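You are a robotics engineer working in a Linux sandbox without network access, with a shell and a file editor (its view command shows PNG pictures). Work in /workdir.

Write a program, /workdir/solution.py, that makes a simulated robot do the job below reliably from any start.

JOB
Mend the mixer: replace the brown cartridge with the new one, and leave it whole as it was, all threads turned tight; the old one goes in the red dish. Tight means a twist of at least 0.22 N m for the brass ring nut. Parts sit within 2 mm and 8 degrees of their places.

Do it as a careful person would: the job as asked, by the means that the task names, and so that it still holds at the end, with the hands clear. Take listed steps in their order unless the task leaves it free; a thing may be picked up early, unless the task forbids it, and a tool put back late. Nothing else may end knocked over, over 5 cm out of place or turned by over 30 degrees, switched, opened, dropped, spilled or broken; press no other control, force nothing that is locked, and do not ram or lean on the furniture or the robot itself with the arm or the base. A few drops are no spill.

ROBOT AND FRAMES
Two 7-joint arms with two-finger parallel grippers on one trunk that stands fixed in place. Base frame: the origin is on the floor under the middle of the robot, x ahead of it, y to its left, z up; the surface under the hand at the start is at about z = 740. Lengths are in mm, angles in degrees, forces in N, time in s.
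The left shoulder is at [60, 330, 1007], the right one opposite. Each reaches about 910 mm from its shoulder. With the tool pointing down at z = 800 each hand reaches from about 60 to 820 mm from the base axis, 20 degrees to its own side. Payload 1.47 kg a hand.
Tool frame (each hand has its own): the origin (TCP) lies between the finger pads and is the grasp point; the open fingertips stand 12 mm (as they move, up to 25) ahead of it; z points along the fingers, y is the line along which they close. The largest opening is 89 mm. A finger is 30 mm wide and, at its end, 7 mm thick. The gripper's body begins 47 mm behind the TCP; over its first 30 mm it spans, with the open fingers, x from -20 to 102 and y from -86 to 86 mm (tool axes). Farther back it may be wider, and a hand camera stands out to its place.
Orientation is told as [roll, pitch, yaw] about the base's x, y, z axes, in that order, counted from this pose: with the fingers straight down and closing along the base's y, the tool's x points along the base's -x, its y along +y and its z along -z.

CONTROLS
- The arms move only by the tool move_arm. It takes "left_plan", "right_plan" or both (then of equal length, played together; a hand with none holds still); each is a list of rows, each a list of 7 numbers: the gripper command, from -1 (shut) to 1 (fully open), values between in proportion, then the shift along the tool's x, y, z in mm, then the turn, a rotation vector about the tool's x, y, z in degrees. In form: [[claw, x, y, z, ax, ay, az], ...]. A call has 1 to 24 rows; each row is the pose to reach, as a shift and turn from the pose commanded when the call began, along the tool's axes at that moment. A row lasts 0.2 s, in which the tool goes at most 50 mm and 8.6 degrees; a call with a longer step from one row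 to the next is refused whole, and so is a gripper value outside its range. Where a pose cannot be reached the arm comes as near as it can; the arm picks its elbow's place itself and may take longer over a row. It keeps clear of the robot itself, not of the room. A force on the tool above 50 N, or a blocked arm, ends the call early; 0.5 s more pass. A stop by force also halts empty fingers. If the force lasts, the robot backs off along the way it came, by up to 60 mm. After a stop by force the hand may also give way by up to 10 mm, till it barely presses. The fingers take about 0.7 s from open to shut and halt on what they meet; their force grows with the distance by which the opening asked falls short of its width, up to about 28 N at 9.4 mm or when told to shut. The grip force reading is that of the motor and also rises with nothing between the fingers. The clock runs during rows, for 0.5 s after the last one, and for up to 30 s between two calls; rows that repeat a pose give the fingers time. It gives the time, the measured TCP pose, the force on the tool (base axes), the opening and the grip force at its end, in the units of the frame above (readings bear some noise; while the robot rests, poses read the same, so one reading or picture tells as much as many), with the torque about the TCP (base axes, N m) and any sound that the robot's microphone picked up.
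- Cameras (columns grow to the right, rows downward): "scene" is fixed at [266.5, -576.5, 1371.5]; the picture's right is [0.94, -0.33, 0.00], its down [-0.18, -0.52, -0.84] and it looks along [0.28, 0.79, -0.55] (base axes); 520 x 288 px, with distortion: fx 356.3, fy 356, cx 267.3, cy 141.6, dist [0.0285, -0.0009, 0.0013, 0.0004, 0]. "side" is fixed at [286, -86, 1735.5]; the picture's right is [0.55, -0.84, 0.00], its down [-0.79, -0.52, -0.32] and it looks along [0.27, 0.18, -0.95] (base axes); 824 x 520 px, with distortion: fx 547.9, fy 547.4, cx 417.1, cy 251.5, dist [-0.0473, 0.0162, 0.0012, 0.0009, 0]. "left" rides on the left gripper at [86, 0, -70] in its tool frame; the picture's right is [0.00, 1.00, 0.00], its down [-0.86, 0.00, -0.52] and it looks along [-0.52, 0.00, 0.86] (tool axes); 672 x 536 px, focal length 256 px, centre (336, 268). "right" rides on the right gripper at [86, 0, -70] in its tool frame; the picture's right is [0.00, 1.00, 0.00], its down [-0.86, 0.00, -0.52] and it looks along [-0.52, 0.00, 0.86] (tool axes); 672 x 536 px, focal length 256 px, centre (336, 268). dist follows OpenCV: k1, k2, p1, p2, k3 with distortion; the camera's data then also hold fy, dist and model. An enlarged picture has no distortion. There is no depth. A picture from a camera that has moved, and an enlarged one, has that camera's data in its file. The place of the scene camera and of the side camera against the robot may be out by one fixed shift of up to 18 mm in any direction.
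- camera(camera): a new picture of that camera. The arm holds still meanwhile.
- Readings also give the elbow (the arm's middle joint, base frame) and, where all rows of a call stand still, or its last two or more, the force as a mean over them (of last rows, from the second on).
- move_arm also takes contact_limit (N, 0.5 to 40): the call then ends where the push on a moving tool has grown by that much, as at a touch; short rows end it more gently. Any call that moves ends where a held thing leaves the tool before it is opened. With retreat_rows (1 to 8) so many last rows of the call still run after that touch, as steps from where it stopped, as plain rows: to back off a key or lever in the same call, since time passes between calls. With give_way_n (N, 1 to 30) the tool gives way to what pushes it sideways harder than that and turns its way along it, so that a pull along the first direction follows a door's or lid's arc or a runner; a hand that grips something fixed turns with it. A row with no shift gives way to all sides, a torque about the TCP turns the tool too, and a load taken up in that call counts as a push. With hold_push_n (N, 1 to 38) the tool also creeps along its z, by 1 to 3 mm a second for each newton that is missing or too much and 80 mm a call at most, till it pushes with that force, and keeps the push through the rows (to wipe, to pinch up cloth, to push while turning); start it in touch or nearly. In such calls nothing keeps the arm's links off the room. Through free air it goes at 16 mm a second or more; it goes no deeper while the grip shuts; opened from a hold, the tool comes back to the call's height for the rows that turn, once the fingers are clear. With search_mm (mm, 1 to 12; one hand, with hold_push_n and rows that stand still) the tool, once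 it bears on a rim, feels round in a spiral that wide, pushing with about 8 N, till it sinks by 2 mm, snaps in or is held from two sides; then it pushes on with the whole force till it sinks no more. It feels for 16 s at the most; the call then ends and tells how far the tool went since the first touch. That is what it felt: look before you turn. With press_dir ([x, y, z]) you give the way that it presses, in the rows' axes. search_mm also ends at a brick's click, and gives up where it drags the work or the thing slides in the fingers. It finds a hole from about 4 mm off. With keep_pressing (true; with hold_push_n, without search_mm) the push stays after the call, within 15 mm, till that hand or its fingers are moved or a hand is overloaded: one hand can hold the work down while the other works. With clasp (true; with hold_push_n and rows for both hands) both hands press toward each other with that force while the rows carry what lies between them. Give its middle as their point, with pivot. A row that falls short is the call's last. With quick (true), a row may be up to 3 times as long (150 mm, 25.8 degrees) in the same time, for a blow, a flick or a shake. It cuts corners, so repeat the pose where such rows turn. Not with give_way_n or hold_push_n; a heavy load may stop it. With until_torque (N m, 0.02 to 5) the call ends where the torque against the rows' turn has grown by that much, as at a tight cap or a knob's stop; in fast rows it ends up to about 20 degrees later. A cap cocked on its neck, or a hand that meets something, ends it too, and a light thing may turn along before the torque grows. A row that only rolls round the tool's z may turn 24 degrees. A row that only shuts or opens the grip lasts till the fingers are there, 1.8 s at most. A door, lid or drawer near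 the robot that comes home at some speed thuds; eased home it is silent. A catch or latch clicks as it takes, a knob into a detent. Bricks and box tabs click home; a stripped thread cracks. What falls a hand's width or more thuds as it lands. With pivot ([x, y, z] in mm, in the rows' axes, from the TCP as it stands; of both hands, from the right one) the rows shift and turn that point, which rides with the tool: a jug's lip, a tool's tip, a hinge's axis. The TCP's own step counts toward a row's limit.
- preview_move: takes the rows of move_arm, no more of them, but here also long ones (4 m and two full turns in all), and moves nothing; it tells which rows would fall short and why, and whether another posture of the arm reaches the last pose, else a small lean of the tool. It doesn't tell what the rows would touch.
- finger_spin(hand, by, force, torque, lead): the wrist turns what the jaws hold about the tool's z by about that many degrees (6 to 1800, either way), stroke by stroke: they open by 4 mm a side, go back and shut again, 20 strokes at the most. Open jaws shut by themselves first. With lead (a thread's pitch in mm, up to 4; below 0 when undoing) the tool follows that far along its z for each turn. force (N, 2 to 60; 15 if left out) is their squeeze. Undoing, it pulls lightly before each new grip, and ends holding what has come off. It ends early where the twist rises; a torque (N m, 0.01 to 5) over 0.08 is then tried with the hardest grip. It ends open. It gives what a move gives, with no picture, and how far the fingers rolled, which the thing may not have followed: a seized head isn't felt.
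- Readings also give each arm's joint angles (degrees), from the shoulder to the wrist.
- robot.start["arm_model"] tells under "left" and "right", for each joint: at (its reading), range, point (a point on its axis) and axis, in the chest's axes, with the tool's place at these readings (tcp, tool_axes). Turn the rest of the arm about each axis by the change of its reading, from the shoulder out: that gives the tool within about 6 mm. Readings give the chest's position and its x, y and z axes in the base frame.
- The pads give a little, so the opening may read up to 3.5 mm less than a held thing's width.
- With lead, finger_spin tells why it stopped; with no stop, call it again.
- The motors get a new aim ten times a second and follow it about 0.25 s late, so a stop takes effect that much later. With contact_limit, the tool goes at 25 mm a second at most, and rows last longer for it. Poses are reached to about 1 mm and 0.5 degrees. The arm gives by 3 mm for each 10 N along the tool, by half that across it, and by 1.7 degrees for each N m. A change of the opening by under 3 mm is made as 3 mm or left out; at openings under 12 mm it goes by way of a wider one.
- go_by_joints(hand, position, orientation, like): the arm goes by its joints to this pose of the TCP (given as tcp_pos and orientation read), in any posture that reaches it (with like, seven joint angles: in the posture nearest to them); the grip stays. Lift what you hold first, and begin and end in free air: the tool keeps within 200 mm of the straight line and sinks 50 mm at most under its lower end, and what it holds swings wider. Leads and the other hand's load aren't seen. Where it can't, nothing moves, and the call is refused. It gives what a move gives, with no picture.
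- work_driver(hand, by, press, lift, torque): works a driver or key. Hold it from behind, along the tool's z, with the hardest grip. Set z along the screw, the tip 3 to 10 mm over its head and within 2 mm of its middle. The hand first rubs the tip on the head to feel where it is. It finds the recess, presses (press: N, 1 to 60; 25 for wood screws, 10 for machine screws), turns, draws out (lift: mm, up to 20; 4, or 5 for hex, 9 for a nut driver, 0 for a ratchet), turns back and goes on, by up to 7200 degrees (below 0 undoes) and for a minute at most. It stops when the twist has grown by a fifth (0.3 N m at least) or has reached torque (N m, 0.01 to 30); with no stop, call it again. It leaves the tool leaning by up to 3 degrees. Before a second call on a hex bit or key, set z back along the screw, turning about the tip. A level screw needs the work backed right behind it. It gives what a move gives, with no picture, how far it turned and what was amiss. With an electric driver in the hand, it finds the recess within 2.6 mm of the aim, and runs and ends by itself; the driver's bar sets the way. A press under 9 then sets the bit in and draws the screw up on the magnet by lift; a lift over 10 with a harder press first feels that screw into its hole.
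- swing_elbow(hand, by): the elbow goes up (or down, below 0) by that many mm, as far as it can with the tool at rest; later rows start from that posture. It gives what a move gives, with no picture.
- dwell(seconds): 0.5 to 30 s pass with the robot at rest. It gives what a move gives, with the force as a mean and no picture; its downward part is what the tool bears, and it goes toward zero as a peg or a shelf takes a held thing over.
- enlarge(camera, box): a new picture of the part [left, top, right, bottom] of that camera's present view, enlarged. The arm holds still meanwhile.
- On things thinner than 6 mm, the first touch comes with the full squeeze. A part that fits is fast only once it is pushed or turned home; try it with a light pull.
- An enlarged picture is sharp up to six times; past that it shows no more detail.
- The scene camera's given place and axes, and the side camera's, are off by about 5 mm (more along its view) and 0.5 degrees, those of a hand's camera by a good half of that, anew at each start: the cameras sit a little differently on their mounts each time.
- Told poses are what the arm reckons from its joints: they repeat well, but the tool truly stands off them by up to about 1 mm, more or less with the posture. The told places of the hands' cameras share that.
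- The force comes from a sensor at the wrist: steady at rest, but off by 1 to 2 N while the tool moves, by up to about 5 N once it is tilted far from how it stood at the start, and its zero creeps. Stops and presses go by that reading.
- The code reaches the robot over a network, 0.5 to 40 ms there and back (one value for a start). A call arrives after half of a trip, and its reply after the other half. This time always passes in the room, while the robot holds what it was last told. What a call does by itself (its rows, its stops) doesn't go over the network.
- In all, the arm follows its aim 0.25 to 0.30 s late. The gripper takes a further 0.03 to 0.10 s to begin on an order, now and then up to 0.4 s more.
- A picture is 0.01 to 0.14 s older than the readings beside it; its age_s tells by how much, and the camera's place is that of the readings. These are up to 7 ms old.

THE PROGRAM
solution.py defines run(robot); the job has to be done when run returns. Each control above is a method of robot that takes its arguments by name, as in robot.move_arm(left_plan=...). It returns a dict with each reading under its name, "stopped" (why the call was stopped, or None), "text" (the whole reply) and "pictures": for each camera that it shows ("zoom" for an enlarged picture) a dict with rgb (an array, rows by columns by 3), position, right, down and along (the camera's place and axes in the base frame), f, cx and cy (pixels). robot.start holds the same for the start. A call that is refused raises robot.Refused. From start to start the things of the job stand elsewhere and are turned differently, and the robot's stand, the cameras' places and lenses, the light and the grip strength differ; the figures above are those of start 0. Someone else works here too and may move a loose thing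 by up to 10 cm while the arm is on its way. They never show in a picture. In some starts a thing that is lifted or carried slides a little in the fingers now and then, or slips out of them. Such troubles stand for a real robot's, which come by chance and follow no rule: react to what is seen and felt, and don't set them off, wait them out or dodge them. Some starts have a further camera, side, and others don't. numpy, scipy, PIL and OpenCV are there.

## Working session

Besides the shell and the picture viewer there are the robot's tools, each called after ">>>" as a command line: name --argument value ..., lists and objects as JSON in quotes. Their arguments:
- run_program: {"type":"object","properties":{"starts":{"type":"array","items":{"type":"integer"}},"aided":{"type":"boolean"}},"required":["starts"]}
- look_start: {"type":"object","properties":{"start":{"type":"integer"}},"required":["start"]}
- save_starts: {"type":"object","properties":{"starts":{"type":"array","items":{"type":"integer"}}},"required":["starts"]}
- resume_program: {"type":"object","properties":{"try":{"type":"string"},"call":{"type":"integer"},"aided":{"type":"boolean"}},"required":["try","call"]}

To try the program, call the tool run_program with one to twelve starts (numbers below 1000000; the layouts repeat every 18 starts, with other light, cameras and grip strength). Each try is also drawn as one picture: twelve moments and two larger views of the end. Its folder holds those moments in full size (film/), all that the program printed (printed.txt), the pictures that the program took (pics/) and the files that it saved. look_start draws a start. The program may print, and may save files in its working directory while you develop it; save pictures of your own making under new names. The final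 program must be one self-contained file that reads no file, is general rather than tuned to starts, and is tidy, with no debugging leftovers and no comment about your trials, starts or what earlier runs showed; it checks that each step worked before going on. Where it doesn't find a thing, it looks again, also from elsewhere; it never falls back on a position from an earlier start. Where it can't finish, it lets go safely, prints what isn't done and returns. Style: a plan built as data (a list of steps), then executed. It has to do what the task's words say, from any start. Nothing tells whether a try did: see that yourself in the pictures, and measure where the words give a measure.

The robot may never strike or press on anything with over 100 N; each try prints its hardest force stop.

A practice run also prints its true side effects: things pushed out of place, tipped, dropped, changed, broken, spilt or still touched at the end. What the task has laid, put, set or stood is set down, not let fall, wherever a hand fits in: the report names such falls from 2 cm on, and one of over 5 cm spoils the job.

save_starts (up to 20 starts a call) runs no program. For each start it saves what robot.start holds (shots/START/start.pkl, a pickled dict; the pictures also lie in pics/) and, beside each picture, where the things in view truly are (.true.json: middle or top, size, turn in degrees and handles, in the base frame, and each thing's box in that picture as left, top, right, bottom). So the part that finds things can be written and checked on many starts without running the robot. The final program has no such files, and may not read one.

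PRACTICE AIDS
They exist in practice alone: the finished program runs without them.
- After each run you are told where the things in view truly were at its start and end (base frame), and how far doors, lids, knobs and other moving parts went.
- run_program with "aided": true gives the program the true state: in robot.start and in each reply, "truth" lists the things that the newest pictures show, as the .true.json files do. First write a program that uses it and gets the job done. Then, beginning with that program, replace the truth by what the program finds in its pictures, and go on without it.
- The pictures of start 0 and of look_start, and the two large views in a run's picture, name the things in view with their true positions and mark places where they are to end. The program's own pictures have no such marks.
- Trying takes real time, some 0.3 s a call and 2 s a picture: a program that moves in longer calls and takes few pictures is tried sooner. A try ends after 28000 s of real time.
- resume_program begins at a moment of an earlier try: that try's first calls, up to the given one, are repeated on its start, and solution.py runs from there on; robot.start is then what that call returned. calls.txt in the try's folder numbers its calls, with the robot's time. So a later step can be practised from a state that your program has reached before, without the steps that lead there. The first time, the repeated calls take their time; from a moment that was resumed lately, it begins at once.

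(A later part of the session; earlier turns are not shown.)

>>> run_program --starts '[44,53,58,41,42,43,45,46,47,48]'

```text
start 44: the program ran to its end; ended at 637 s after 398 calls; force stops 0; side effects: none; picture: runs/023_start44/film.png
truly, at the start (base frame, mm): new cartridge middle [681.0, -17.0, 757.0], turned 95.0 degrees; chrome dome cover middle [527.0, 190.0, 867.0], turned -90.0 degrees; chrome mixer lever middle [496.0, 190.0, 891.0], turned -90.0 degrees; red dish top [475.0, -22.0, 753.0], turned -90.0 degrees; red dish middle [475.0, -22.0, 760.0], turned -90.0 degrees; mixer tap body middle [503.0, 190.0, 803.0], turned -90.0 degrees; blue work board middle [505.0, 190.0, 744.0], turned -90.0 degrees
truly, at the end (base frame, mm): new cartridge middle [527.0, 190.0, 857.0], turned -90.0 degrees; chrome dome cover middle [528.0, 190.0, 867.0], turned -90.0 degrees; chrome mixer lever middle [497.0, 190.0, 891.0], turned -90.0 degrees; brown cartridge middle [472.0, -20.0, 791.0], turned -87.0 degrees; red dish top [476.0, -22.0, 753.0], turned -90.0 degrees; yellow duster middle [520.0, -557.0, 979.0], its own corners [[513.0, -457.0, 892.0], [506.0, -651.0, 898.0], [537.0, -646.0, 898.0], [522.0, -457.0, 905.0]], 8% lying open; mixer tap body middle [504.0, 190.0, 803.0], turned -90.0 degrees; blue work board middle [506.0, 190.0, 744.0], turned -90.0 degrees
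snap the dome on: the dome slipped out of the fingers
snap the dome on: the dome slipped out of the fingers
The mixer is mended and the old cartridge is in the dish.

start 53: the program ran to its end; ended at 675 s after 400 calls; force stops 0; side effects: none; picture: runs/023_start53/film.png
truly, at the start (base frame, mm): new cartridge middle [806.0, 39.0, 758.0], turned -109.0 degrees; chrome dome cover middle [677.0, 140.0, 867.0], turned -90.0 degrees; chrome mixer lever middle [646.0, 140.0, 891.0], turned -90.0 degrees; red dish top [625.0, -72.0, 753.0], turned -90.0 degrees; mixer tap body middle [653.0, 140.0, 803.0], turned -90.0 degrees; blue work board middle [655.0, 140.0, 744.0], turned -90.0 degrees
truly, at the end (base frame, mm): new cartridge middle [677.0, 140.0, 857.0], turned -89.0 degrees; chrome dome cover middle [678.0, 140.0, 867.0], turned -91.0 degrees; chrome mixer lever middle [647.0, 139.0, 891.0], turned -90.0 degrees; brown cartridge middle [623.0, -71.0, 791.0], turned -89.0 degrees; red dish top [625.0, -72.0, 753.0], turned -90.0 degrees
stand the new cartridge ready: the new cartridge slipped out of the fingers
The mixer is mended and the old cartridge is in the dish.

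start 58: the program ran to its end; ended at 635 s after 387 calls; force stops 0; side effects: none; picture: runs/023_start58/film.png
truly, at the start (base frame, mm): new cartridge middle [822.0, 1.0, 757.0], turned 89.0 degrees; chrome dome cover middle [677.0, 140.0, 867.0], turned -90.0 degrees; chrome mixer lever middle [646.0, 140.0, 891.0], turned -90.0 degrees; red dish top [714.0, -78.0, 753.0], turned 81.0 degrees; mixer tap body middle [653.0, 140.0, 803.0], turned -90.0 degrees; blue work board middle [655.0, 140.0, 744.0], turned -90.0 degrees
truly, at the end (base frame, mm): new cartridge middle [676.0, 140.0, 857.0], turned -90.0 degrees; chrome dome cover middle [678.0, 140.0, 867.0], turned -90.0 degrees; chrome mixer lever middle [646.0, 140.0, 891.0], turned -90.0 degrees; brown cartridge middle [708.0, -77.0, 791.0], turned -88.0 degrees; red dish top [714.0, -78.0, 753.0], turned 81.0 degrees
The mixer is mended and the old cartridge is in the dish.

start 41: the program ran to its end; ended at 551 s after 344 calls; force stops 0; side effects: none; picture: runs/023_start41/film.png
truly, at the start (base frame, mm): new cartridge middle [568.0, -109.0, 787.0], turned 139.0 degrees; chrome dome cover middle [527.0, 40.0, 867.0], turned -90.0 degrees; chrome mixer lever middle [496.0, 40.0, 891.0], turned -90.0 degrees; red dish top [475.0, -172.0, 753.0], turned -90.0 degrees; red dish middle [475.0, -172.0, 760.0], turned -90.0 degrees; mixer tap body middle [503.0, 40.0, 803.0], turned -90.0 degrees; blue work board middle [505.0, 40.0, 744.0], turned -90.0 degrees
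truly, at the end (base frame, mm): new cartridge middle [527.0, 40.0, 857.0], turned -89.0 degrees; chrome dome cover middle [528.0, 40.0, 867.0], turned -90.0 degrees; chrome mixer lever middle [496.0, 39.0, 891.0], turned -89.0 degrees; brown cartridge middle [474.0, -175.0, 791.0], turned -70.0 degrees; red dish top [475.0, -172.0, 753.0], turned -90.0 degrees; red dish middle [475.0, -172.0, 760.0], turned -90.0 degrees; yellow duster middle [520.0, -707.0, 979.0], its own corners [[513.0, -607.0, 892.0], [506.0, -801.0, 898.0], [537.0, -796.0, 898.0], [522.0, -607.0, 905.0]], 8% lying open
put the old cartridge in the dish: the left hand fell short
The mixer is mended and the old cartridge is in the dish.

start 42: the program ran to its end; ended at 562 s after 342 calls; force stops 0; side effects: none; picture: runs/023_start42/film.png
truly, at the start (base frame, mm): new cartridge middle [721.0, -41.0, 787.0], turned 4.0 degrees; chrome dome cover middle [677.0, 140.0, 867.0], turned -90.0 degrees; chrome mixer lever middle [646.0, 140.0, 891.0], turned -90.0 degrees; red dish top [625.0, -72.0, 753.0], turned -90.0 degrees; mixer tap body middle [653.0, 140.0, 803.0], turned -90.0 degrees; blue work board middle [655.0, 140.0, 744.0], turned -90.0 degrees; red dish middle [625.0, -72.0, 760.0], turned -90.0 degrees
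truly, at the end (base frame, mm): new cartridge middle [677.0, 140.0, 857.0], turned -89.0 degrees; chrome dome cover middle [678.0, 140.0, 867.0], turned -91.0 degrees; chrome mixer lever middle [647.0, 139.0, 891.0], turned -89.0 degrees; brown cartridge middle [624.0, -71.0, 791.0], turned -88.0 degrees; red dish top [625.0, -72.0, 753.0], turned -90.0 degrees
The mixer is mended and the old cartridge is in the dish.

start 43: the program ran to its end; ended at 542 s after 343 calls; force stops 0; side effects: none; picture: runs/023_start43/film.png
truly, at the start (base frame, mm): new cartridge middle [505.0, 85.0, 787.0], turned -156.0 degrees; chrome dome cover middle [527.0, 190.0, 867.0], turned -90.0 degrees; chrome mixer lever middle [496.0, 190.0, 891.0], turned -90.0 degrees; red dish top [475.0, -22.0, 753.0], turned -90.0 degrees; red dish middle [475.0, -22.0, 760.0], turned -90.0 degrees; mixer tap body middle [503.0, 190.0, 803.0], turned -90.0 degrees; blue work board middle [505.0, 190.0, 744.0], turned -90.0 degrees
truly, at the end (base frame, mm): new cartridge middle [527.0, 190.0, 857.0], turned -89.0 degrees; chrome dome cover middle [528.0, 190.0, 867.0], turned -84.0 degrees; chrome mixer lever middle [497.0, 190.0, 891.0], turned -90.0 degrees; brown cartridge middle [473.0, -21.0, 791.0], turned -89.0 degrees; red dish top [475.0, -22.0, 753.0], turned -90.0 degrees; yellow duster middle [520.0, -557.0, 979.0], its own corners [[513.0, -456.0, 892.0], [507.0, -650.0, 898.0], [538.0, -646.0, 898.0], [522.0, -457.0, 905.0]], 8% lying open; mixer tap body middle [504.0, 190.0, 803.0], turned -90.0 degrees; blue work board middle [505.0, 190.0, 744.0], turned -90.0 degrees
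snap the lever on: the lever slipped out of the fingers
The mixer is mended and the old cartridge is in the dish.

start 45: the program ran to its end; ended at 621 s after 368 calls; force stops 0; side effects: none; picture: runs/023_start45/film.png
truly, at the start (base frame, mm): new cartridge middle [702.0, -61.0, 787.0], turned -143.0 degrees; chrome dome cover middle [627.0, 90.0, 867.0], turned -90.0 degrees; chrome mixer lever middle [596.0, 90.0, 891.0], turned -90.0 degrees; red dish top [575.0, -122.0, 753.0], turned -90.0 degrees
truly, at the end (base frame, mm): new cartridge middle [627.0, 91.0, 857.0], turned -90.0 degrees; chrome dome cover middle [628.0, 91.0, 867.0], turned -95.0 degrees; chrome mixer lever middle [597.0, 92.0, 891.0], turned -91.0 degrees; brown cartridge middle [574.0, -124.0, 791.0], turned -89.0 degrees; red dish top [575.0, -122.0, 753.0], turned -90.0 degrees
The mixer is mended and the old cartridge is in the dish.

start 46: the program ran to its end; ended at 527 s after 328 calls; force stops 0; side effects: none; picture: runs/023_start46/film.png
truly, at the start (base frame, mm): new cartridge middle [703.0, 29.0, 787.0], turned -141.0 degrees; chrome dome cover middle [627.0, 190.0, 867.0], turned -90.0 degrees; chrome mixer lever middle [596.0, 190.0, 891.0], turned -90.0 degrees; red dish top [575.0, -22.0, 753.0], turned -90.0 degrees; red dish middle [575.0, -22.0, 760.0], turned -90.0 degrees
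truly, at the end (base frame, mm): new cartridge middle [627.0, 190.0, 857.0], turned -87.0 degrees; chrome dome cover middle [628.0, 190.0, 867.0], turned -90.0 degrees; chrome mixer lever middle [597.0, 188.0, 891.0], turned -86.0 degrees; brown cartridge middle [574.0, -21.0, 791.0], turned -88.0 degrees; red dish top [575.0, -22.0, 753.0], turned -90.0 degrees; yellow duster middle [620.0, -557.0, 979.0], its own corners [[613.0, -457.0, 892.0], [606.0, -651.0, 898.0], [637.0, -646.0, 898.0], [622.0, -457.0, 905.0]], 8% lying open; mixer tap body middle [604.0, 190.0, 803.0], turned -90.0 degrees
The mixer is mended and the old cartridge is in the dish.

start 47: the program ran to its end; ended at 581 s after 354 calls; force stops 0; side effects: none; picture: runs/023_start47/film.png
truly, at the start (base frame, mm): new cartridge middle [688.0, -154.0, 787.0], turned -112.0 degrees; chrome dome cover middle [627.0, 40.0, 867.0], turned -90.0 degrees; chrome mixer lever middle [596.0, 40.0, 891.0], turned -90.0 degrees; red dish top [575.0, -172.0, 753.0], turned -90.0 degrees; red dish middle [575.0, -172.0, 760.0], turned -90.0 degrees; mixer tap body middle [603.0, 40.0, 803.0], turned -90.0 degrees; blue work board middle [605.0, 40.0, 744.0], turned -90.0 degrees
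truly, at the end (base frame, mm): new cartridge middle [626.0, 39.0, 857.0], turned -92.0 degrees; chrome dome cover middle [627.0, 39.0, 867.0], turned -90.0 degrees; chrome mixer lever middle [596.0, 41.0, 891.0], turned -92.0 degrees; brown cartridge middle [573.0, -170.0, 791.0], turned -110.0 degrees; red dish top [575.0, -172.0, 753.0], turned -90.0 degrees
The mixer is mended and the old cartridge is in the dish.

start 48: the program ran to its end; ended at 634 s after 379 calls; force stops 0; side effects: none; picture: runs/023_start48/film.png
truly, at the start (base frame, mm): new cartridge middle [690.0, -114.0, 787.0], turned -99.0 degrees; chrome dome cover middle [627.0, -10.0, 867.0], turned -90.0 degrees; chrome mixer lever middle [596.0, -10.0, 891.0], turned -90.0 degrees; red dish top [575.0, -222.0, 753.0], turned -90.0 degrees; red dish middle [575.0, -222.0, 760.0], turned -90.0 degrees; mixer tap body middle [603.0, -10.0, 803.0], turned -90.0 degrees; blue work board middle [605.0, -10.0, 744.0], turned -90.0 degrees
truly, at the end (base frame, mm): new cartridge middle [625.0, -11.0, 857.0], turned -91.0 degrees; chrome dome cover middle [627.0, -11.0, 867.0], turned -91.0 degrees; chrome mixer lever middle [596.0, -11.0, 891.0], turned -90.0 degrees; brown cartridge middle [572.0, -224.0, 791.0], turned -92.0 degrees; red dish top [575.0, -223.0, 753.0], turned -90.0 degrees; red dish middle [575.0, -223.0, 760.0], turned -90.0 degrees
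The mixer is mended and the old cartridge is in the dish.
```

```bash
cd /workdir; for s in 44 53 58 41 42 43 45 46 47 48; do echo "== $s"; grep -E "turn_nut" runs/023_start$s/trace.txt | tail -4 | sed 's/.* tw /tw /' | cut -c1-8 | tr '\n' ' '; echo; grep -E "HEARD|STOP|!!" runs/023_start$s/trace.txt | cut -c1-150; done
```

```text
== 44
tw 0.16  tw 0.27  tw 0.37  tw 0.42  
  77  137.7       HEARD pop
  96  169.5       HEARD pop
 277  490.9   STOP stopped in row 22 (left hand): the torque grew by the amount asked; the commanded pose is now the measured one
 301  519.0     HEARD thud
 301  519.0     STOP stopped in row 7 (left hand): the held thing left the tool; the commanded pose is now the measured one
 302  519.9     !! travel: Trouble('the dome slipped out of the fingers')
 302  519.9   !! insert: Trouble('the dome slipped out of the fingers')
 317  538.9     HEARD thud
 317  538.9     STOP stopped in row 9 (left hand): the held thing left the tool; the commanded pose is now the measured one
 318  539.8     !! travel: Trouble('the dome slipped out of the fingers')
 318  539.8   !! insert: Trouble('the dome slipped out of the fingers')
 350  581.1   HEARD snap
 389  622.4   HEARD snap
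== 53
tw 0.26  tw 0.33  tw 0.31  tw 0.43  
  44   79.0     HEARD thud
  44   79.0     STOP stopped in row 8 (left hand): the held thing left the tool; the commanded pose is now the measured one
  45   80.0     !! travel: Trouble('the new cartridge slipped out of the fingers')
  45   80.0   !! put: Trouble('the new cartridge slipped out of the fingers')
 102  184.2       HEARD pop
 118  213.9     HEARD pop
 301  558.9   STOP stopped in row 22 (left hand): the torque grew by the amount asked; the commanded pose is now the measured one
 346  612.7   HEARD snap
 388  658.6   HEARD snap
== 58
tw 0.20  tw 0.34  tw 0.39  tw 0.45  
  68  129.8     HEARD pop
  84  158.1       HEARD pop
 287  517.5   STOP stopped in row 22 (left hand): the torque grew by the amount asked; the commanded pose is now the measured one
 332  572.3   HEARD snap
 377  620.4   HEARD snap
== 41
tw 0.12  tw 0.36  tw 0.32  tw 0.40  
  28   54.2     HEARD pop
  44   82.7       HEARD pop
 128  220.3     !! travel: Trouble('the left hand fell short')
 128  220.3   !! put: Trouble('the left hand fell short')
 248  437.5   STOP stopped in row 19 (left hand): the torque grew by the amount asked; the commanded pose is now the measured one
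 293  491.6   HEARD snap
 334  535.8   HEARD snap
== 42
tw 0.25  tw 0.34  tw 0.37  tw 0.42  
  47   91.7       HEARD pop
  64  125.2       HEARD pop
 246  447.9   STOP stopped in row 21 (left hand): the torque grew by the amount asked; the commanded pose is now the measured one
 293  504.1   HEARD snap
 333  548.1   HEARD snap
== 43
tw 0.14  tw 0.32  tw 0.37  tw 0.47  
  28   55.8     HEARD pop
  45   85.4       HEARD pop
 230  409.0   STOP stopped in row 24 (left hand): the torque grew by the amount asked; the commanded pose is now the measured one
 276  463.0   HEARD snap
 277  463.9   STOP stopped in row 3 (left hand): the held thing left the tool; the commanded pose is now the measured one
 294  482.3     HEARD thud
 294  482.3     STOP stopped in row 5 (left hand): the held thing left the tool; the commanded pose is now the measured one
 295  483.2     !! travel: Trouble('the lever slipped out of the fingers')
 295  483.2   !! insert: Trouble('the lever slipped out of the fingers')
 334  527.5   HEARD snap
== 45
tw 0.20  tw 0.30  tw 0.42  tw 0.38  
  49   93.3       HEARD pop
  66  127.3       HEARD pop
 241  448.6   STOP stopped in row 20 (left hand): the torque grew by the amount asked; the commanded pose is now the measured one
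 289  505.2   HEARD snap
 359  606.2   HEARD snap
== 46
tw 0.10  tw 0.44  tw 0.33  tw 0.36  
  28   55.4       HEARD pop
  46   84.8       HEARD pop
 237  417.1   STOP stopped in row 16 (left hand): the torque grew by the amount asked; the commanded pose is now the measured one
 284  473.5   HEARD snap
 319  512.9   HEARD snap
== 47
tw 0.30  tw 0.35  tw 0.36  tw 0.39  
  53  106.9       HEARD pop
  68  135.8     HEARD pop
 260  469.2   STOP stopped in row 18 (left hand): the torque grew by the amount asked; the commanded pose is now the measured one
 307  526.1   HEARD snap
 344  566.5   HEARD snap
== 48
tw 0.13  tw 0.28  tw 0.36  tw 0.45  
  51  108.1       HEARD pop
  69  141.5       HEARD pop
 279  508.8   STOP stopped in row 19 (left hand): the torque grew by the amount asked; the commanded pose is now the measured one
 327  571.2   HEARD snap
 328  572.2   STOP stopped in row 4 (left hand): the held thing left the tool; the commanded pose is now the measured one
 369  619.1   HEARD snap
 370  620.3   HEARD pop
 371  622.5     HEARD snap
```

View /workdir/runs/023_start44/film.png

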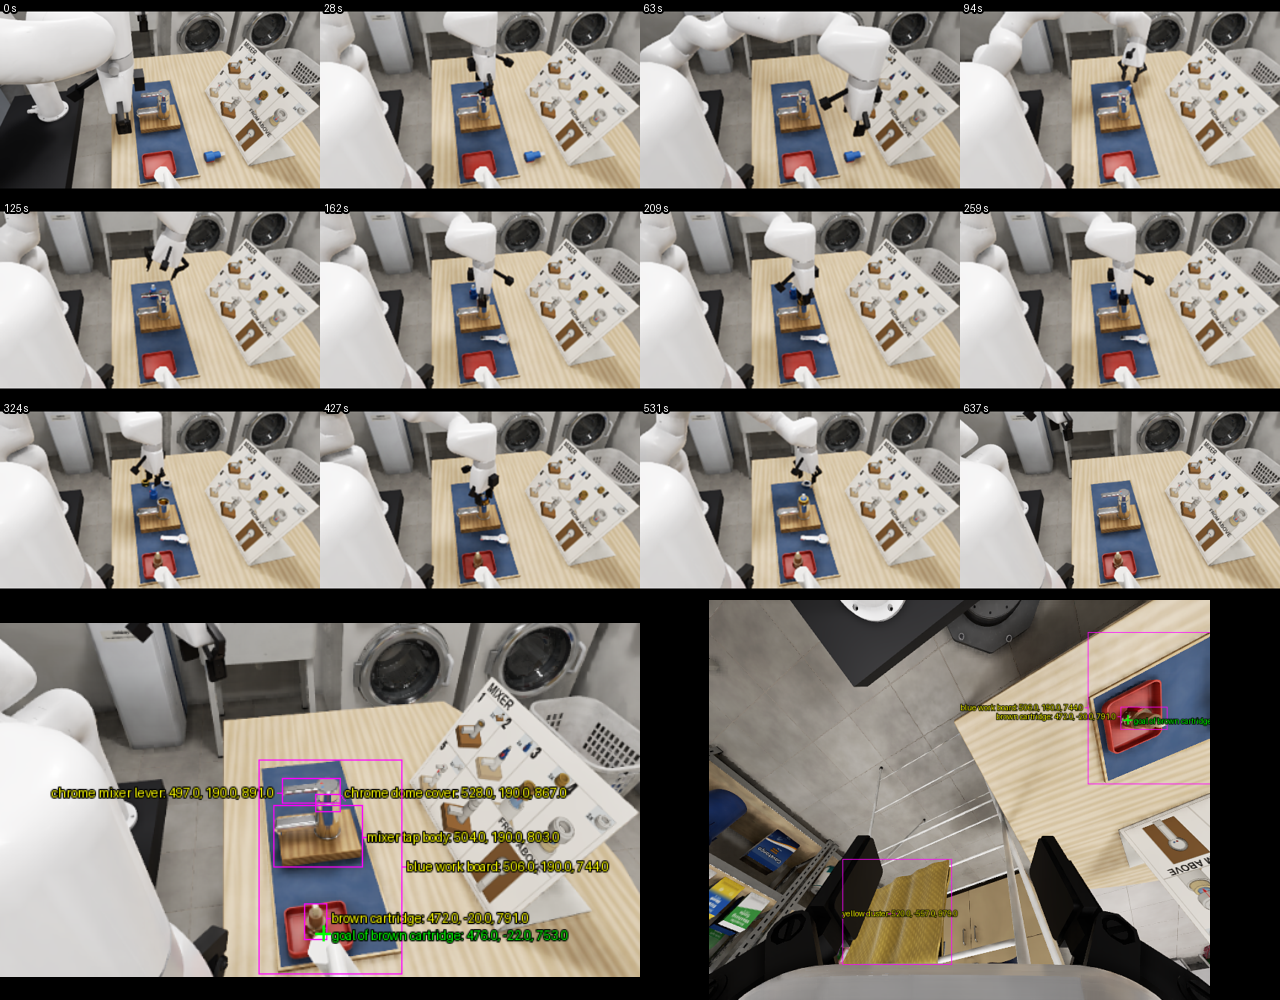

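```bash
cd /workdir && awk '$1>=352' runs/023_start48/trace.txt | cut -c1-200; echo; awk '$1>=289 && $1<=332' runs/023_start44/trace.txt | cut -c1-200
```

```text
 353  602.7     settle(left, T[626.3, -10.8, 921.6, 15.2, 0.2, 0.1], 0.50) -> None at T[626.4, -10.6, 922.0, 15.4, 0.3, 0.4] w 44.4 F [-0.3, -0.2, -1.2] tw 0.01 snap
 354  604.7     touch(left, T[626.3, -10.8, 896.6, 15.2, 0.2, 0.1], 3, 2.50) -> True at T[626.0, -11.1, 908.2, 15.4, 0.3, 0.3] w 44.4 F [-0.8, 0.2, 0.5] tw 0.01 snap
 354  604.7     lower(left, T[626.3, -10.8, 907.6, 15.2, 0.2, 0.1], 2.20) -> 0.59 at T[626.0, -11.1, 908.2, 15.4, 0.3, 0.3] w 44.4 F [-0.8, 0.2, 0.5] tw 0.01 snap
 354  604.7     release(left, P[626.1, -10.8, 879.0, 179.7, 0.0])
 355  605.9       grip(left, 66.80) -> None at T[626.1, -11.1, 908.3, 15.4, 0.3, 0.3] w 66.8 F [-0.5, 0.1, 0.0] tw 0.01 snap
 356  606.8   inspect_tap()
 357  609.4     travel(left, T[626.1, -10.8, 940.0, -6.0, 0.0, 0.0], 89.00) -> None at T[626.2, -9.7, 939.2, -5.8, -0.3, -0.1] w 88.8 F [-0.3, 0.0, 0.1] tw 0.01 snap
 358  609.4     find_flat(BLOCK, P[626.1, -10.8, 857.0, 179.5, 0.0], 12, 6) -> (0.86, P[626.5, -11.6, 857.0, 179.5, 0.0])
 359  609.4     find_on_tap(lever, P[626.5, -11.6, 857.0, 179.5, 0.0]) -> (0.82, P[626.4, -10.9, 879.1, -179.7, 0.0])
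 359  609.4   = inspect_tap -> 
 360  611.4   grip(left, 0) -> None at T[625.5, -10.3, 939.6, -6.0, -0.3, -0.1] w 0.0 F [-0.8, 0.3, 0.0] tw 0.01 snap
 362  614.0   touch(left, T[626.9, -11.5, 925.4, -6.0, 0.0, 0.0], 3, 2.50) -> True at T[626.5, -10.7, 928.7, -6.0, -0.2, -0.1] w 0.0 F [-0.6, 0.3, 0.4] tw 0.01 
 369  619.1   HEARD snap
 370  620.3   HEARD pop
 370  620.3   inspect_tap()
 371  622.5     HEARD snap
 371  622.5     travel(left, T[626.4, -10.9, 940.0, -6.0, 0.0, 0.0], 89.00) -> None at T[626.3, -10.5, 939.2, -6.1, 0.2, 0.2] w 88.8 F [-0.5, -0.2, 0.0] tw 0.01 snappopsnap
 372  622.5     find_flat(BLOCK, P[626.4, -10.9, 857.0, 179.5, 0.0], 12, 6) -> (0.87, P[626.1, -11.3, 857.0, 179.4, 0.0])
 373  622.5     find_on_tap(lever, P[626.1, -11.3, 857.0, 179.4, 0.0]) -> (0.82, P[625.8, -10.8, 877.9, 179.4, 0.0])
 373  622.5   = inspect_tap -> 
 373  622.5 carry_out(see that the old cartridge is in the dish)
 373  622.5   locate(old cartridge)
 374  625.4   travel(left, T[536.6, -182.5, 951.6, -16.1, -13.8, -8.2], 89.00) -> None at T[535.8, -182.3, 951.0, -16.1, -13.6, -8.2] w 88.8 F [-0.9, 0.1, 0.1] tw 0.04 snappopsnap
 375  625.4   find_flat(DISH, P[573.9, -223.3, 749.0, 0.0, 0.0], 48, 90) -> (0.83, P[572.2, -221.5, 749.0, 0.3, 0.0])
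 375  625.4   find_dish(P[604.7, -11.3, 749.0, 179.9, 0.0]) -> (0.83, P[572.2, -221.5, 749.0, 0.3, 0.0])
 376  625.4   find_part(old cartridge, P[572.4, -223.5, 752.9, 176.7, 0.0]) -> (0.72, P[571.6, -223.3, 752.9, 178.7, 0.0])
 376  625.4 carry_out(take the hands away)
 378  632.4   travel(left, T[330.0, 329.9, 1097.0, 30.0, 0.0, 0.0], 89.00) -> None at T[330.2, 330.0, 1098.3, 30.0, -0.1, 0.2] w 88.8 F [-0.2, 0.1, -0.2] tw 0.01 snappopsnap
 379  633.5   travel(right, T[330.0, -330.1, 1097.0, -30.0, 0.0, 0.0], 89.00) -> None at T[329.6, -330.0, 1097.2, -30.0, -0.3, -0.1] w 88.8 F [0.2, -0.6, 0.4] tw -0.02 

 289  504.0     find_on_tap(ring nut, P[528.0, 188.5, 857.0, 179.3, 0.0]) -> (0.79, P[529.2, 189.7, 847.8, 166.5, 0.0])
 289  504.0   = inspect_tap -> 
 289  504.0 carry_out(snap the dome on)
 289  504.0   locate(dome)
 289  504.0   inspect_tap()
 290  505.8     travel(left, T[529.2, 189.7, 940.0, 8.4, 0.0, 0.0], 89.00) -> None at T[529.6, 189.0, 940.2, 8.3, 0.2, 0.1] w 88.8 F [0.2, 0.9, -0.4] tw -0.02 poppop
 291  505.8     find_flat(BLOCK, P[529.2, 189.7, 857.0, 179.3, 0.0], 12, 6) -> (0.88, P[528.0, 188.4, 857.0, 179.3, 0.0])
 292  505.8     find_on_tap(ring nut, P[528.0, 188.4, 857.0, 179.3, 0.0]) -> (0.79, P[529.1, 189.6, 848.0, 166.3, 0.0])
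 292  505.8   = inspect_tap -> 
 292  505.8   locate(dome)
 292  505.8   choose(dome, list1) -> Move(3 left hold P[-0.0, 0.0, 28.4, 45.0, 180.0] -> P[529.1, 189.6, 858.0, 179.3, 0.0])
 292  505.8   pick(dome, Move(3 left hold P[-0.0, 0.0, 28.4, 45.0, 180.0] -> P[529.1, 189.6, 858.0, 179.3, 0.0]))
 293  510.1     travel(left, T[580.8, 411.8, 806.2, 45.0, 0.0, 0.0], 69.20) -> None at T[581.4, 411.5, 806.1, 44.7, 0.1, 0.2] w 69.6 F [0.2, 0.1, -0.4] tw -0.02 poppop
 294  510.1     find_part(dome, P[580.8, 411.8, 748.8, 180.0, 0.0]) -> (0.91, P[582.1, 412.2, 748.7, 180.0, 0.0])
 294  510.1     settle(left, T[582.1, 412.2, 806.1, 45.0, 0.0, 0.0], 1.20) -> None at T[581.4, 411.5, 806.1, 44.7, 0.1, 0.2] w 69.6 F [0.2, 0.1, -0.4] tw -0.02 poppop
 295  512.0     touch(left, T[582.1, 412.2, 777.1, 45.0, 0.0, 0.0], 5, 5) -> False at T[582.8, 411.9, 777.5, 44.6, 0.0, 0.2] w 69.6 F [-0.3, 0.3, -0.2] tw -0.03 poppop
 296  512.0     find_part(dome, P[582.1, 412.2, 748.7, 180.0, 0.0]) -> (0.86, P[582.5, 413.1, 748.8, 180.0, 0.0])
 297  512.9     settle(left, T[582.5, 413.1, 777.2, 45.0, 0.0, 0.0]) -> None at T[582.7, 413.1, 777.4, 45.2, 0.0, 0.2] w 69.6 F [-0.2, 0.4, -0.5] tw -0.03 poppop
 298  514.2     grip(left, 0) -> None at T[581.9, 413.2, 777.4, 45.2, -0.2, -0.2] w 48.8 F [0.5, -0.3, -0.3] tw -0.04 poppop
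 298  514.2     lift(left, dome, 35.00)
 299  516.5       touch(left, T[582.5, 413.1, 812.2, 45.0, 0.0, 0.0], 16, 4) -> False at T[583.1, 412.9, 812.6, 45.2, -0.2, -0.2] w 48.8 F [0.1, 0.0, -0.4] tw -0.04 poppop
 300  516.5       find_in_hand(P[583.7, 412.8, 784.0, 180.0, 0.0]) -> (0.71, P[582.8, 412.6, 783.6, 180.0, 0.2])
 300  516.5       look_in_hand(left) -> True hold P[-0.2, -0.2, 29.0, 45.2, 179.6]
 300  516.5     = lift -> True
 300  516.5   = pick -> True
 300  516.5   insert(left)
 301  519.0     HEARD thud
 301  519.0     STOP stopped in row 7 (left hand): the held thing left the tool; the commanded pose is now the measured one
 302  519.9     grip(left, 0) -> None at T[576.6, 391.1, 958.5, 45.2, 0.0, 0.0] w 0.0 F [0.5, 0.0, -0.4] tw -0.03 poppopthud
 302  519.9     !! travel: Trouble('the dome slipped out of the fingers')
 302  519.9   !! insert: Trouble('the dome slipped out of the fingers')
 302  519.9   locate(dome)
 303  522.2     travel(left, T[576.2, 390.8, 959.0, 36.7, 0.0, 0.0], 89.00) -> None at T[576.6, 390.9, 959.1, 37.0, -0.1, 0.0] w 88.8 F [0.0, 0.1, -0.3] tw -0.04 poppopthud
 304  522.2     candidates(dome, 0, [576.2, 390.8, 769.0]) -> list5
 305  522.2     find_part(dome, P[580.2, 408.8, 749.0, 179.3, 0.0]) -> (0.78, P[581.9, 409.3, 749.0, 179.3, 0.0])
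 305  522.2   inspect_tap()
 306  525.7     travel(left, T[529.1, 189.6, 940.0, 8.3, 0.0, 0.0], 89.00) -> None at T[529.0, 189.5, 940.3, 8.2, 0.2, 0.2] w 88.8 F [-0.4, -0.3, -0.6] tw -0.04 poppopthud
 307  525.7     find_flat(BLOCK, P[529.1, 189.6, 857.0, 179.3, 0.0], 12, 6) -> (0.88, P[527.9, 188.3, 857.0, 179.3, 0.0])
 308  525.7     find_on_tap(ring nut, P[527.9, 188.3, 857.0, 179.3, 0.0]) -> (0.79, P[529.0, 189.5, 847.9, 166.3, 0.0])
 308  525.7   = inspect_tap -> 
 308  525.7   locate(dome)
 308  525.7   choose(dome, list1) -> Move(3 left hold P[0.0, -0.0, 28.4, 45.0, 180.0] -> P[529.0, 189.5, 858.0, 179.3, 0.0])
 308  525.7   pick(dome, Move(3 left hold P[0.0, -0.0, 28.4, 45.0, 180.0] -> P[529.0, 189.5, 858.0, 179.3, 0.0]))
 309  530.0     travel(left, T[581.9, 409.3, 806.4, 44.3, 0.0, 0.0], 69.20) -> None at T[581.3, 409.2, 806.2, 44.2, 0.1, 0.0] w 68.8 F [0.3, -0.3, -0.1] tw -0.03 poppopthud
 310  530.0     find_part(dome, P[581.9, 409.3, 749.0, 179.3, 0.0]) -> (0.90, P[581.7, 410.5, 748.9, 179.3, 0.0])
 311  530.8     settle(left, T[581.7, 410.5, 806.3, 44.3, 0.0, 0.0], 1.20) -> None at T[582.6, 410.9, 806.4, 44.3, 0.1, -0.1] w 68.8 F [0.2, 0.2, -0.1] tw -0.04 poppopthud
 312  532.5     touch(left, T[581.7, 410.5, 777.3, 44.3, 0.0, 0.0], 5, 5) -> False at T[582.5, 410.8, 776.9, 44.2, 0.1, 0.0] w 68.8 F [0.2, -0.2, -0.1] tw -0.04 poppopthud
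 313  532.5     find_part(dome, P[581.7, 410.5, 748.9, 179.3, 0.0]) -> (0.87, P[582.0, 411.0, 748.8, 179.3, 0.0])
 313  532.5     settle(left, T[582.0, 411.0, 777.2, 44.3, 0.0, 0.0]) -> None at T[582.5, 410.8, 776.9, 44.2, 0.1, 0.0] w 68.8 F [0.2, -0.2, -0.1] tw -0.04 poppopthud
 314  534.0     grip(left, 0) -> None at T[582.6, 410.8, 777.0, 44.2, 0.1, -0.1] w 48.8 F [-0.1, 0.0, -0.2] tw -0.03 poppopthud
 314  534.0     lift(left, dome, 35.00)
 315  536.3       touch(left, T[581.7, 410.5, 812.3, 44.3, 0.0, 0.0], 16, 4) -> False at T[582.3, 410.6, 812.5, 44.2, 0.1, -0.1] w 48.8 F [0.0, 0.0, -0.7] tw -0.03 poppopthud
 316  536.3       find_in_hand(P[581.7, 410.8, 784.3, 179.3, 0.0]) -> (0.72, P[582.2, 410.6, 783.7, 179.3, 0.1])
 316  536.3       look_in_hand(left) -> True hold P[-0.1, 0.0, 28.8, 44.9, 179.9]
 316  536.3     = lift -> True
 316  536.3   = pick -> True
 316  536.3   insert(left)
 317  538.9     HEARD thud
 317  538.9     STOP stopped in row 9 (left hand): the held thing left the tool; the commanded pose is now the measured one
 318  539.8     grip(left, 0) -> None at T[567.5, 347.5, 957.3, 44.3, -0.1, 0.1] w 0.0 F [-0.1, 0.3, -0.5] tw -0.04 poppopthudthud
 318  539.8     !! travel: Trouble('the dome slipped out of the fingers')
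 318  539.8   !! insert: Trouble('the dome slipped out of the fingers')
 318  539.8   locate(dome)
 319  541.6     travel(left, T[567.4, 347.6, 959.0, 32.0, 0.0, 0.0], 89.00) -> None at T[567.4, 347.4, 959.1, 32.1, -0.1, 0.1] w 88.8 F [0.0, -0.2, -0.5] tw -0.03 poppopthudthud
 320  541.6     candidates(dome, 0, [567.4, 347.6, 769.0]) -> list5
 321  541.6     find_part(dome, P[581.4, 405.6, 749.0, 179.3, 0.0]) -> (0.88, P[581.5, 406.7, 749.0, 179.3, 0.0])
 321  541.6   inspect_tap()
 322  545.0     travel(left, T[529.0, 189.5, 940.0, 8.3, 0.0, 0.0], 89.00) -> None at T[529.3, 189.2, 940.1, 8.5, -0.3, 0.1] w 88.8 F [0.2, 0.2, -0.3] tw -0.02 poppopthudthud
 323  545.0     find_flat(BLOCK, P[529.0, 189.5, 857.0, 179.3, 0.0], 12, 6) -> (0.88, P[527.9, 188.3, 857.0, 179.3, 0.0])
 324  545.0     find_on_tap(ring nut, P[527.9, 188.3, 857.0, 179.3, 0.0]) -> (0.79, P[529.2, 189.4, 848.0, 166.2, 0.0])
 324  545.0   = inspect_tap -> 
 324  545.0   locate(dome)
 324  545.0   choose(dome, list1) -> Move(3 left hold P[0.0, -0.0, 28.4, 45.0, 180.0] -> P[529.2, 189.4, 858.0, 179.3, 0.0])
 324  545.0   pick(dome, Move(3 left hold P[0.0, -0.0, 28.4, 45.0, 180.0] -> P[529.2, 189.4, 858.0, 179.3, 0.0]))
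 325  549.3     travel(left, T[581.5, 406.7, 806.4, 44.3, 0.0, 0.0], 69.20) -> None at T[581.4, 407.2, 806.2, 44.2, -0.1, 0.1] w 68.8 F [0.0, -0.2, -0.6] tw -0.04 poppopthudthud
 326  549.3     find_part(dome, P[581.5, 406.7, 749.0, 179.3, 0.0]) -> (0.90, P[581.6, 407.5, 748.8, 179.3, 0.0])
 326  549.3     settle(left, T[581.6, 407.5, 806.2, 44.3, 0.0, 0.0], 1.20) -> None at T[581.4, 407.2, 806.2, 44.2, -0.1, 0.1] w 68.8 F [0.0, -0.2, -0.6] tw -0.04 poppopthudthud
 327  551.1     touch(left, T[581.6, 407.5, 777.2, 44.3, 0.0, 0.0], 5, 5) -> False at T[581.7, 408.1, 777.1, 44.2, -0.1, 0.1] w 68.8 F [-0.1, 0.2, -0.2] tw -0.03 poppopthudthud
 328  551.1     find_part(dome, P[581.6, 407.5, 748.8, 179.3, 0.0]) -> (0.87, P[581.7, 407.9, 748.7, 179.3, 0.0])
 328  551.1     settle(left, T[581.7, 407.9, 777.1, 44.3, 0.0, 0.0]) -> None at T[581.7, 408.1, 777.1, 44.2, -0.1, 0.1] w 68.8 F [-0.1, 0.2, -0.2] tw -0.03 poppopthudthud
 329  553.1     grip(left, 0) -> None at T[581.7, 407.9, 777.3, 44.2, -0.2, 0.1] w 48.8 F [0.0, -0.1, -0.3] tw -0.03 poppopthudthud
 329  553.1     lift(left, dome, 35.00)
 330  555.4       touch(left, T[581.6, 407.5, 812.2, 44.3, 0.0, 0.0], 16, 4) -> False at T[582.0, 407.5, 811.8, 44.1, -0.2, 0.1] w 48.8 F [0.4, 0.2, -0.8] tw -0.05 poppopthudthud
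 331  555.4       find_in_hand(P[582.0, 407.5, 783.2, 179.2, 0.0]) -> (0.73, P[582.3, 408.0, 782.8, 179.2, 0.2])
 331  555.4       look_in_hand(left) -> True hold P[0.2, 0.5, 29.0, 44.9, 179.7]
 331  555.4     = lift -> True
 331  555.4   = pick -> True
 331  555.4   insert(left)
 332  559.9     travel(left, T[528.9, 188.9, 938.0, 44.1, -0.1, 0.2]) -> None at T[529.3, 188.8, 938.0, 44.2, -0.1, 0.0] w 48.8 F [0.0, -0.1, -0.6] tw -0.03 poppopthudthud
```

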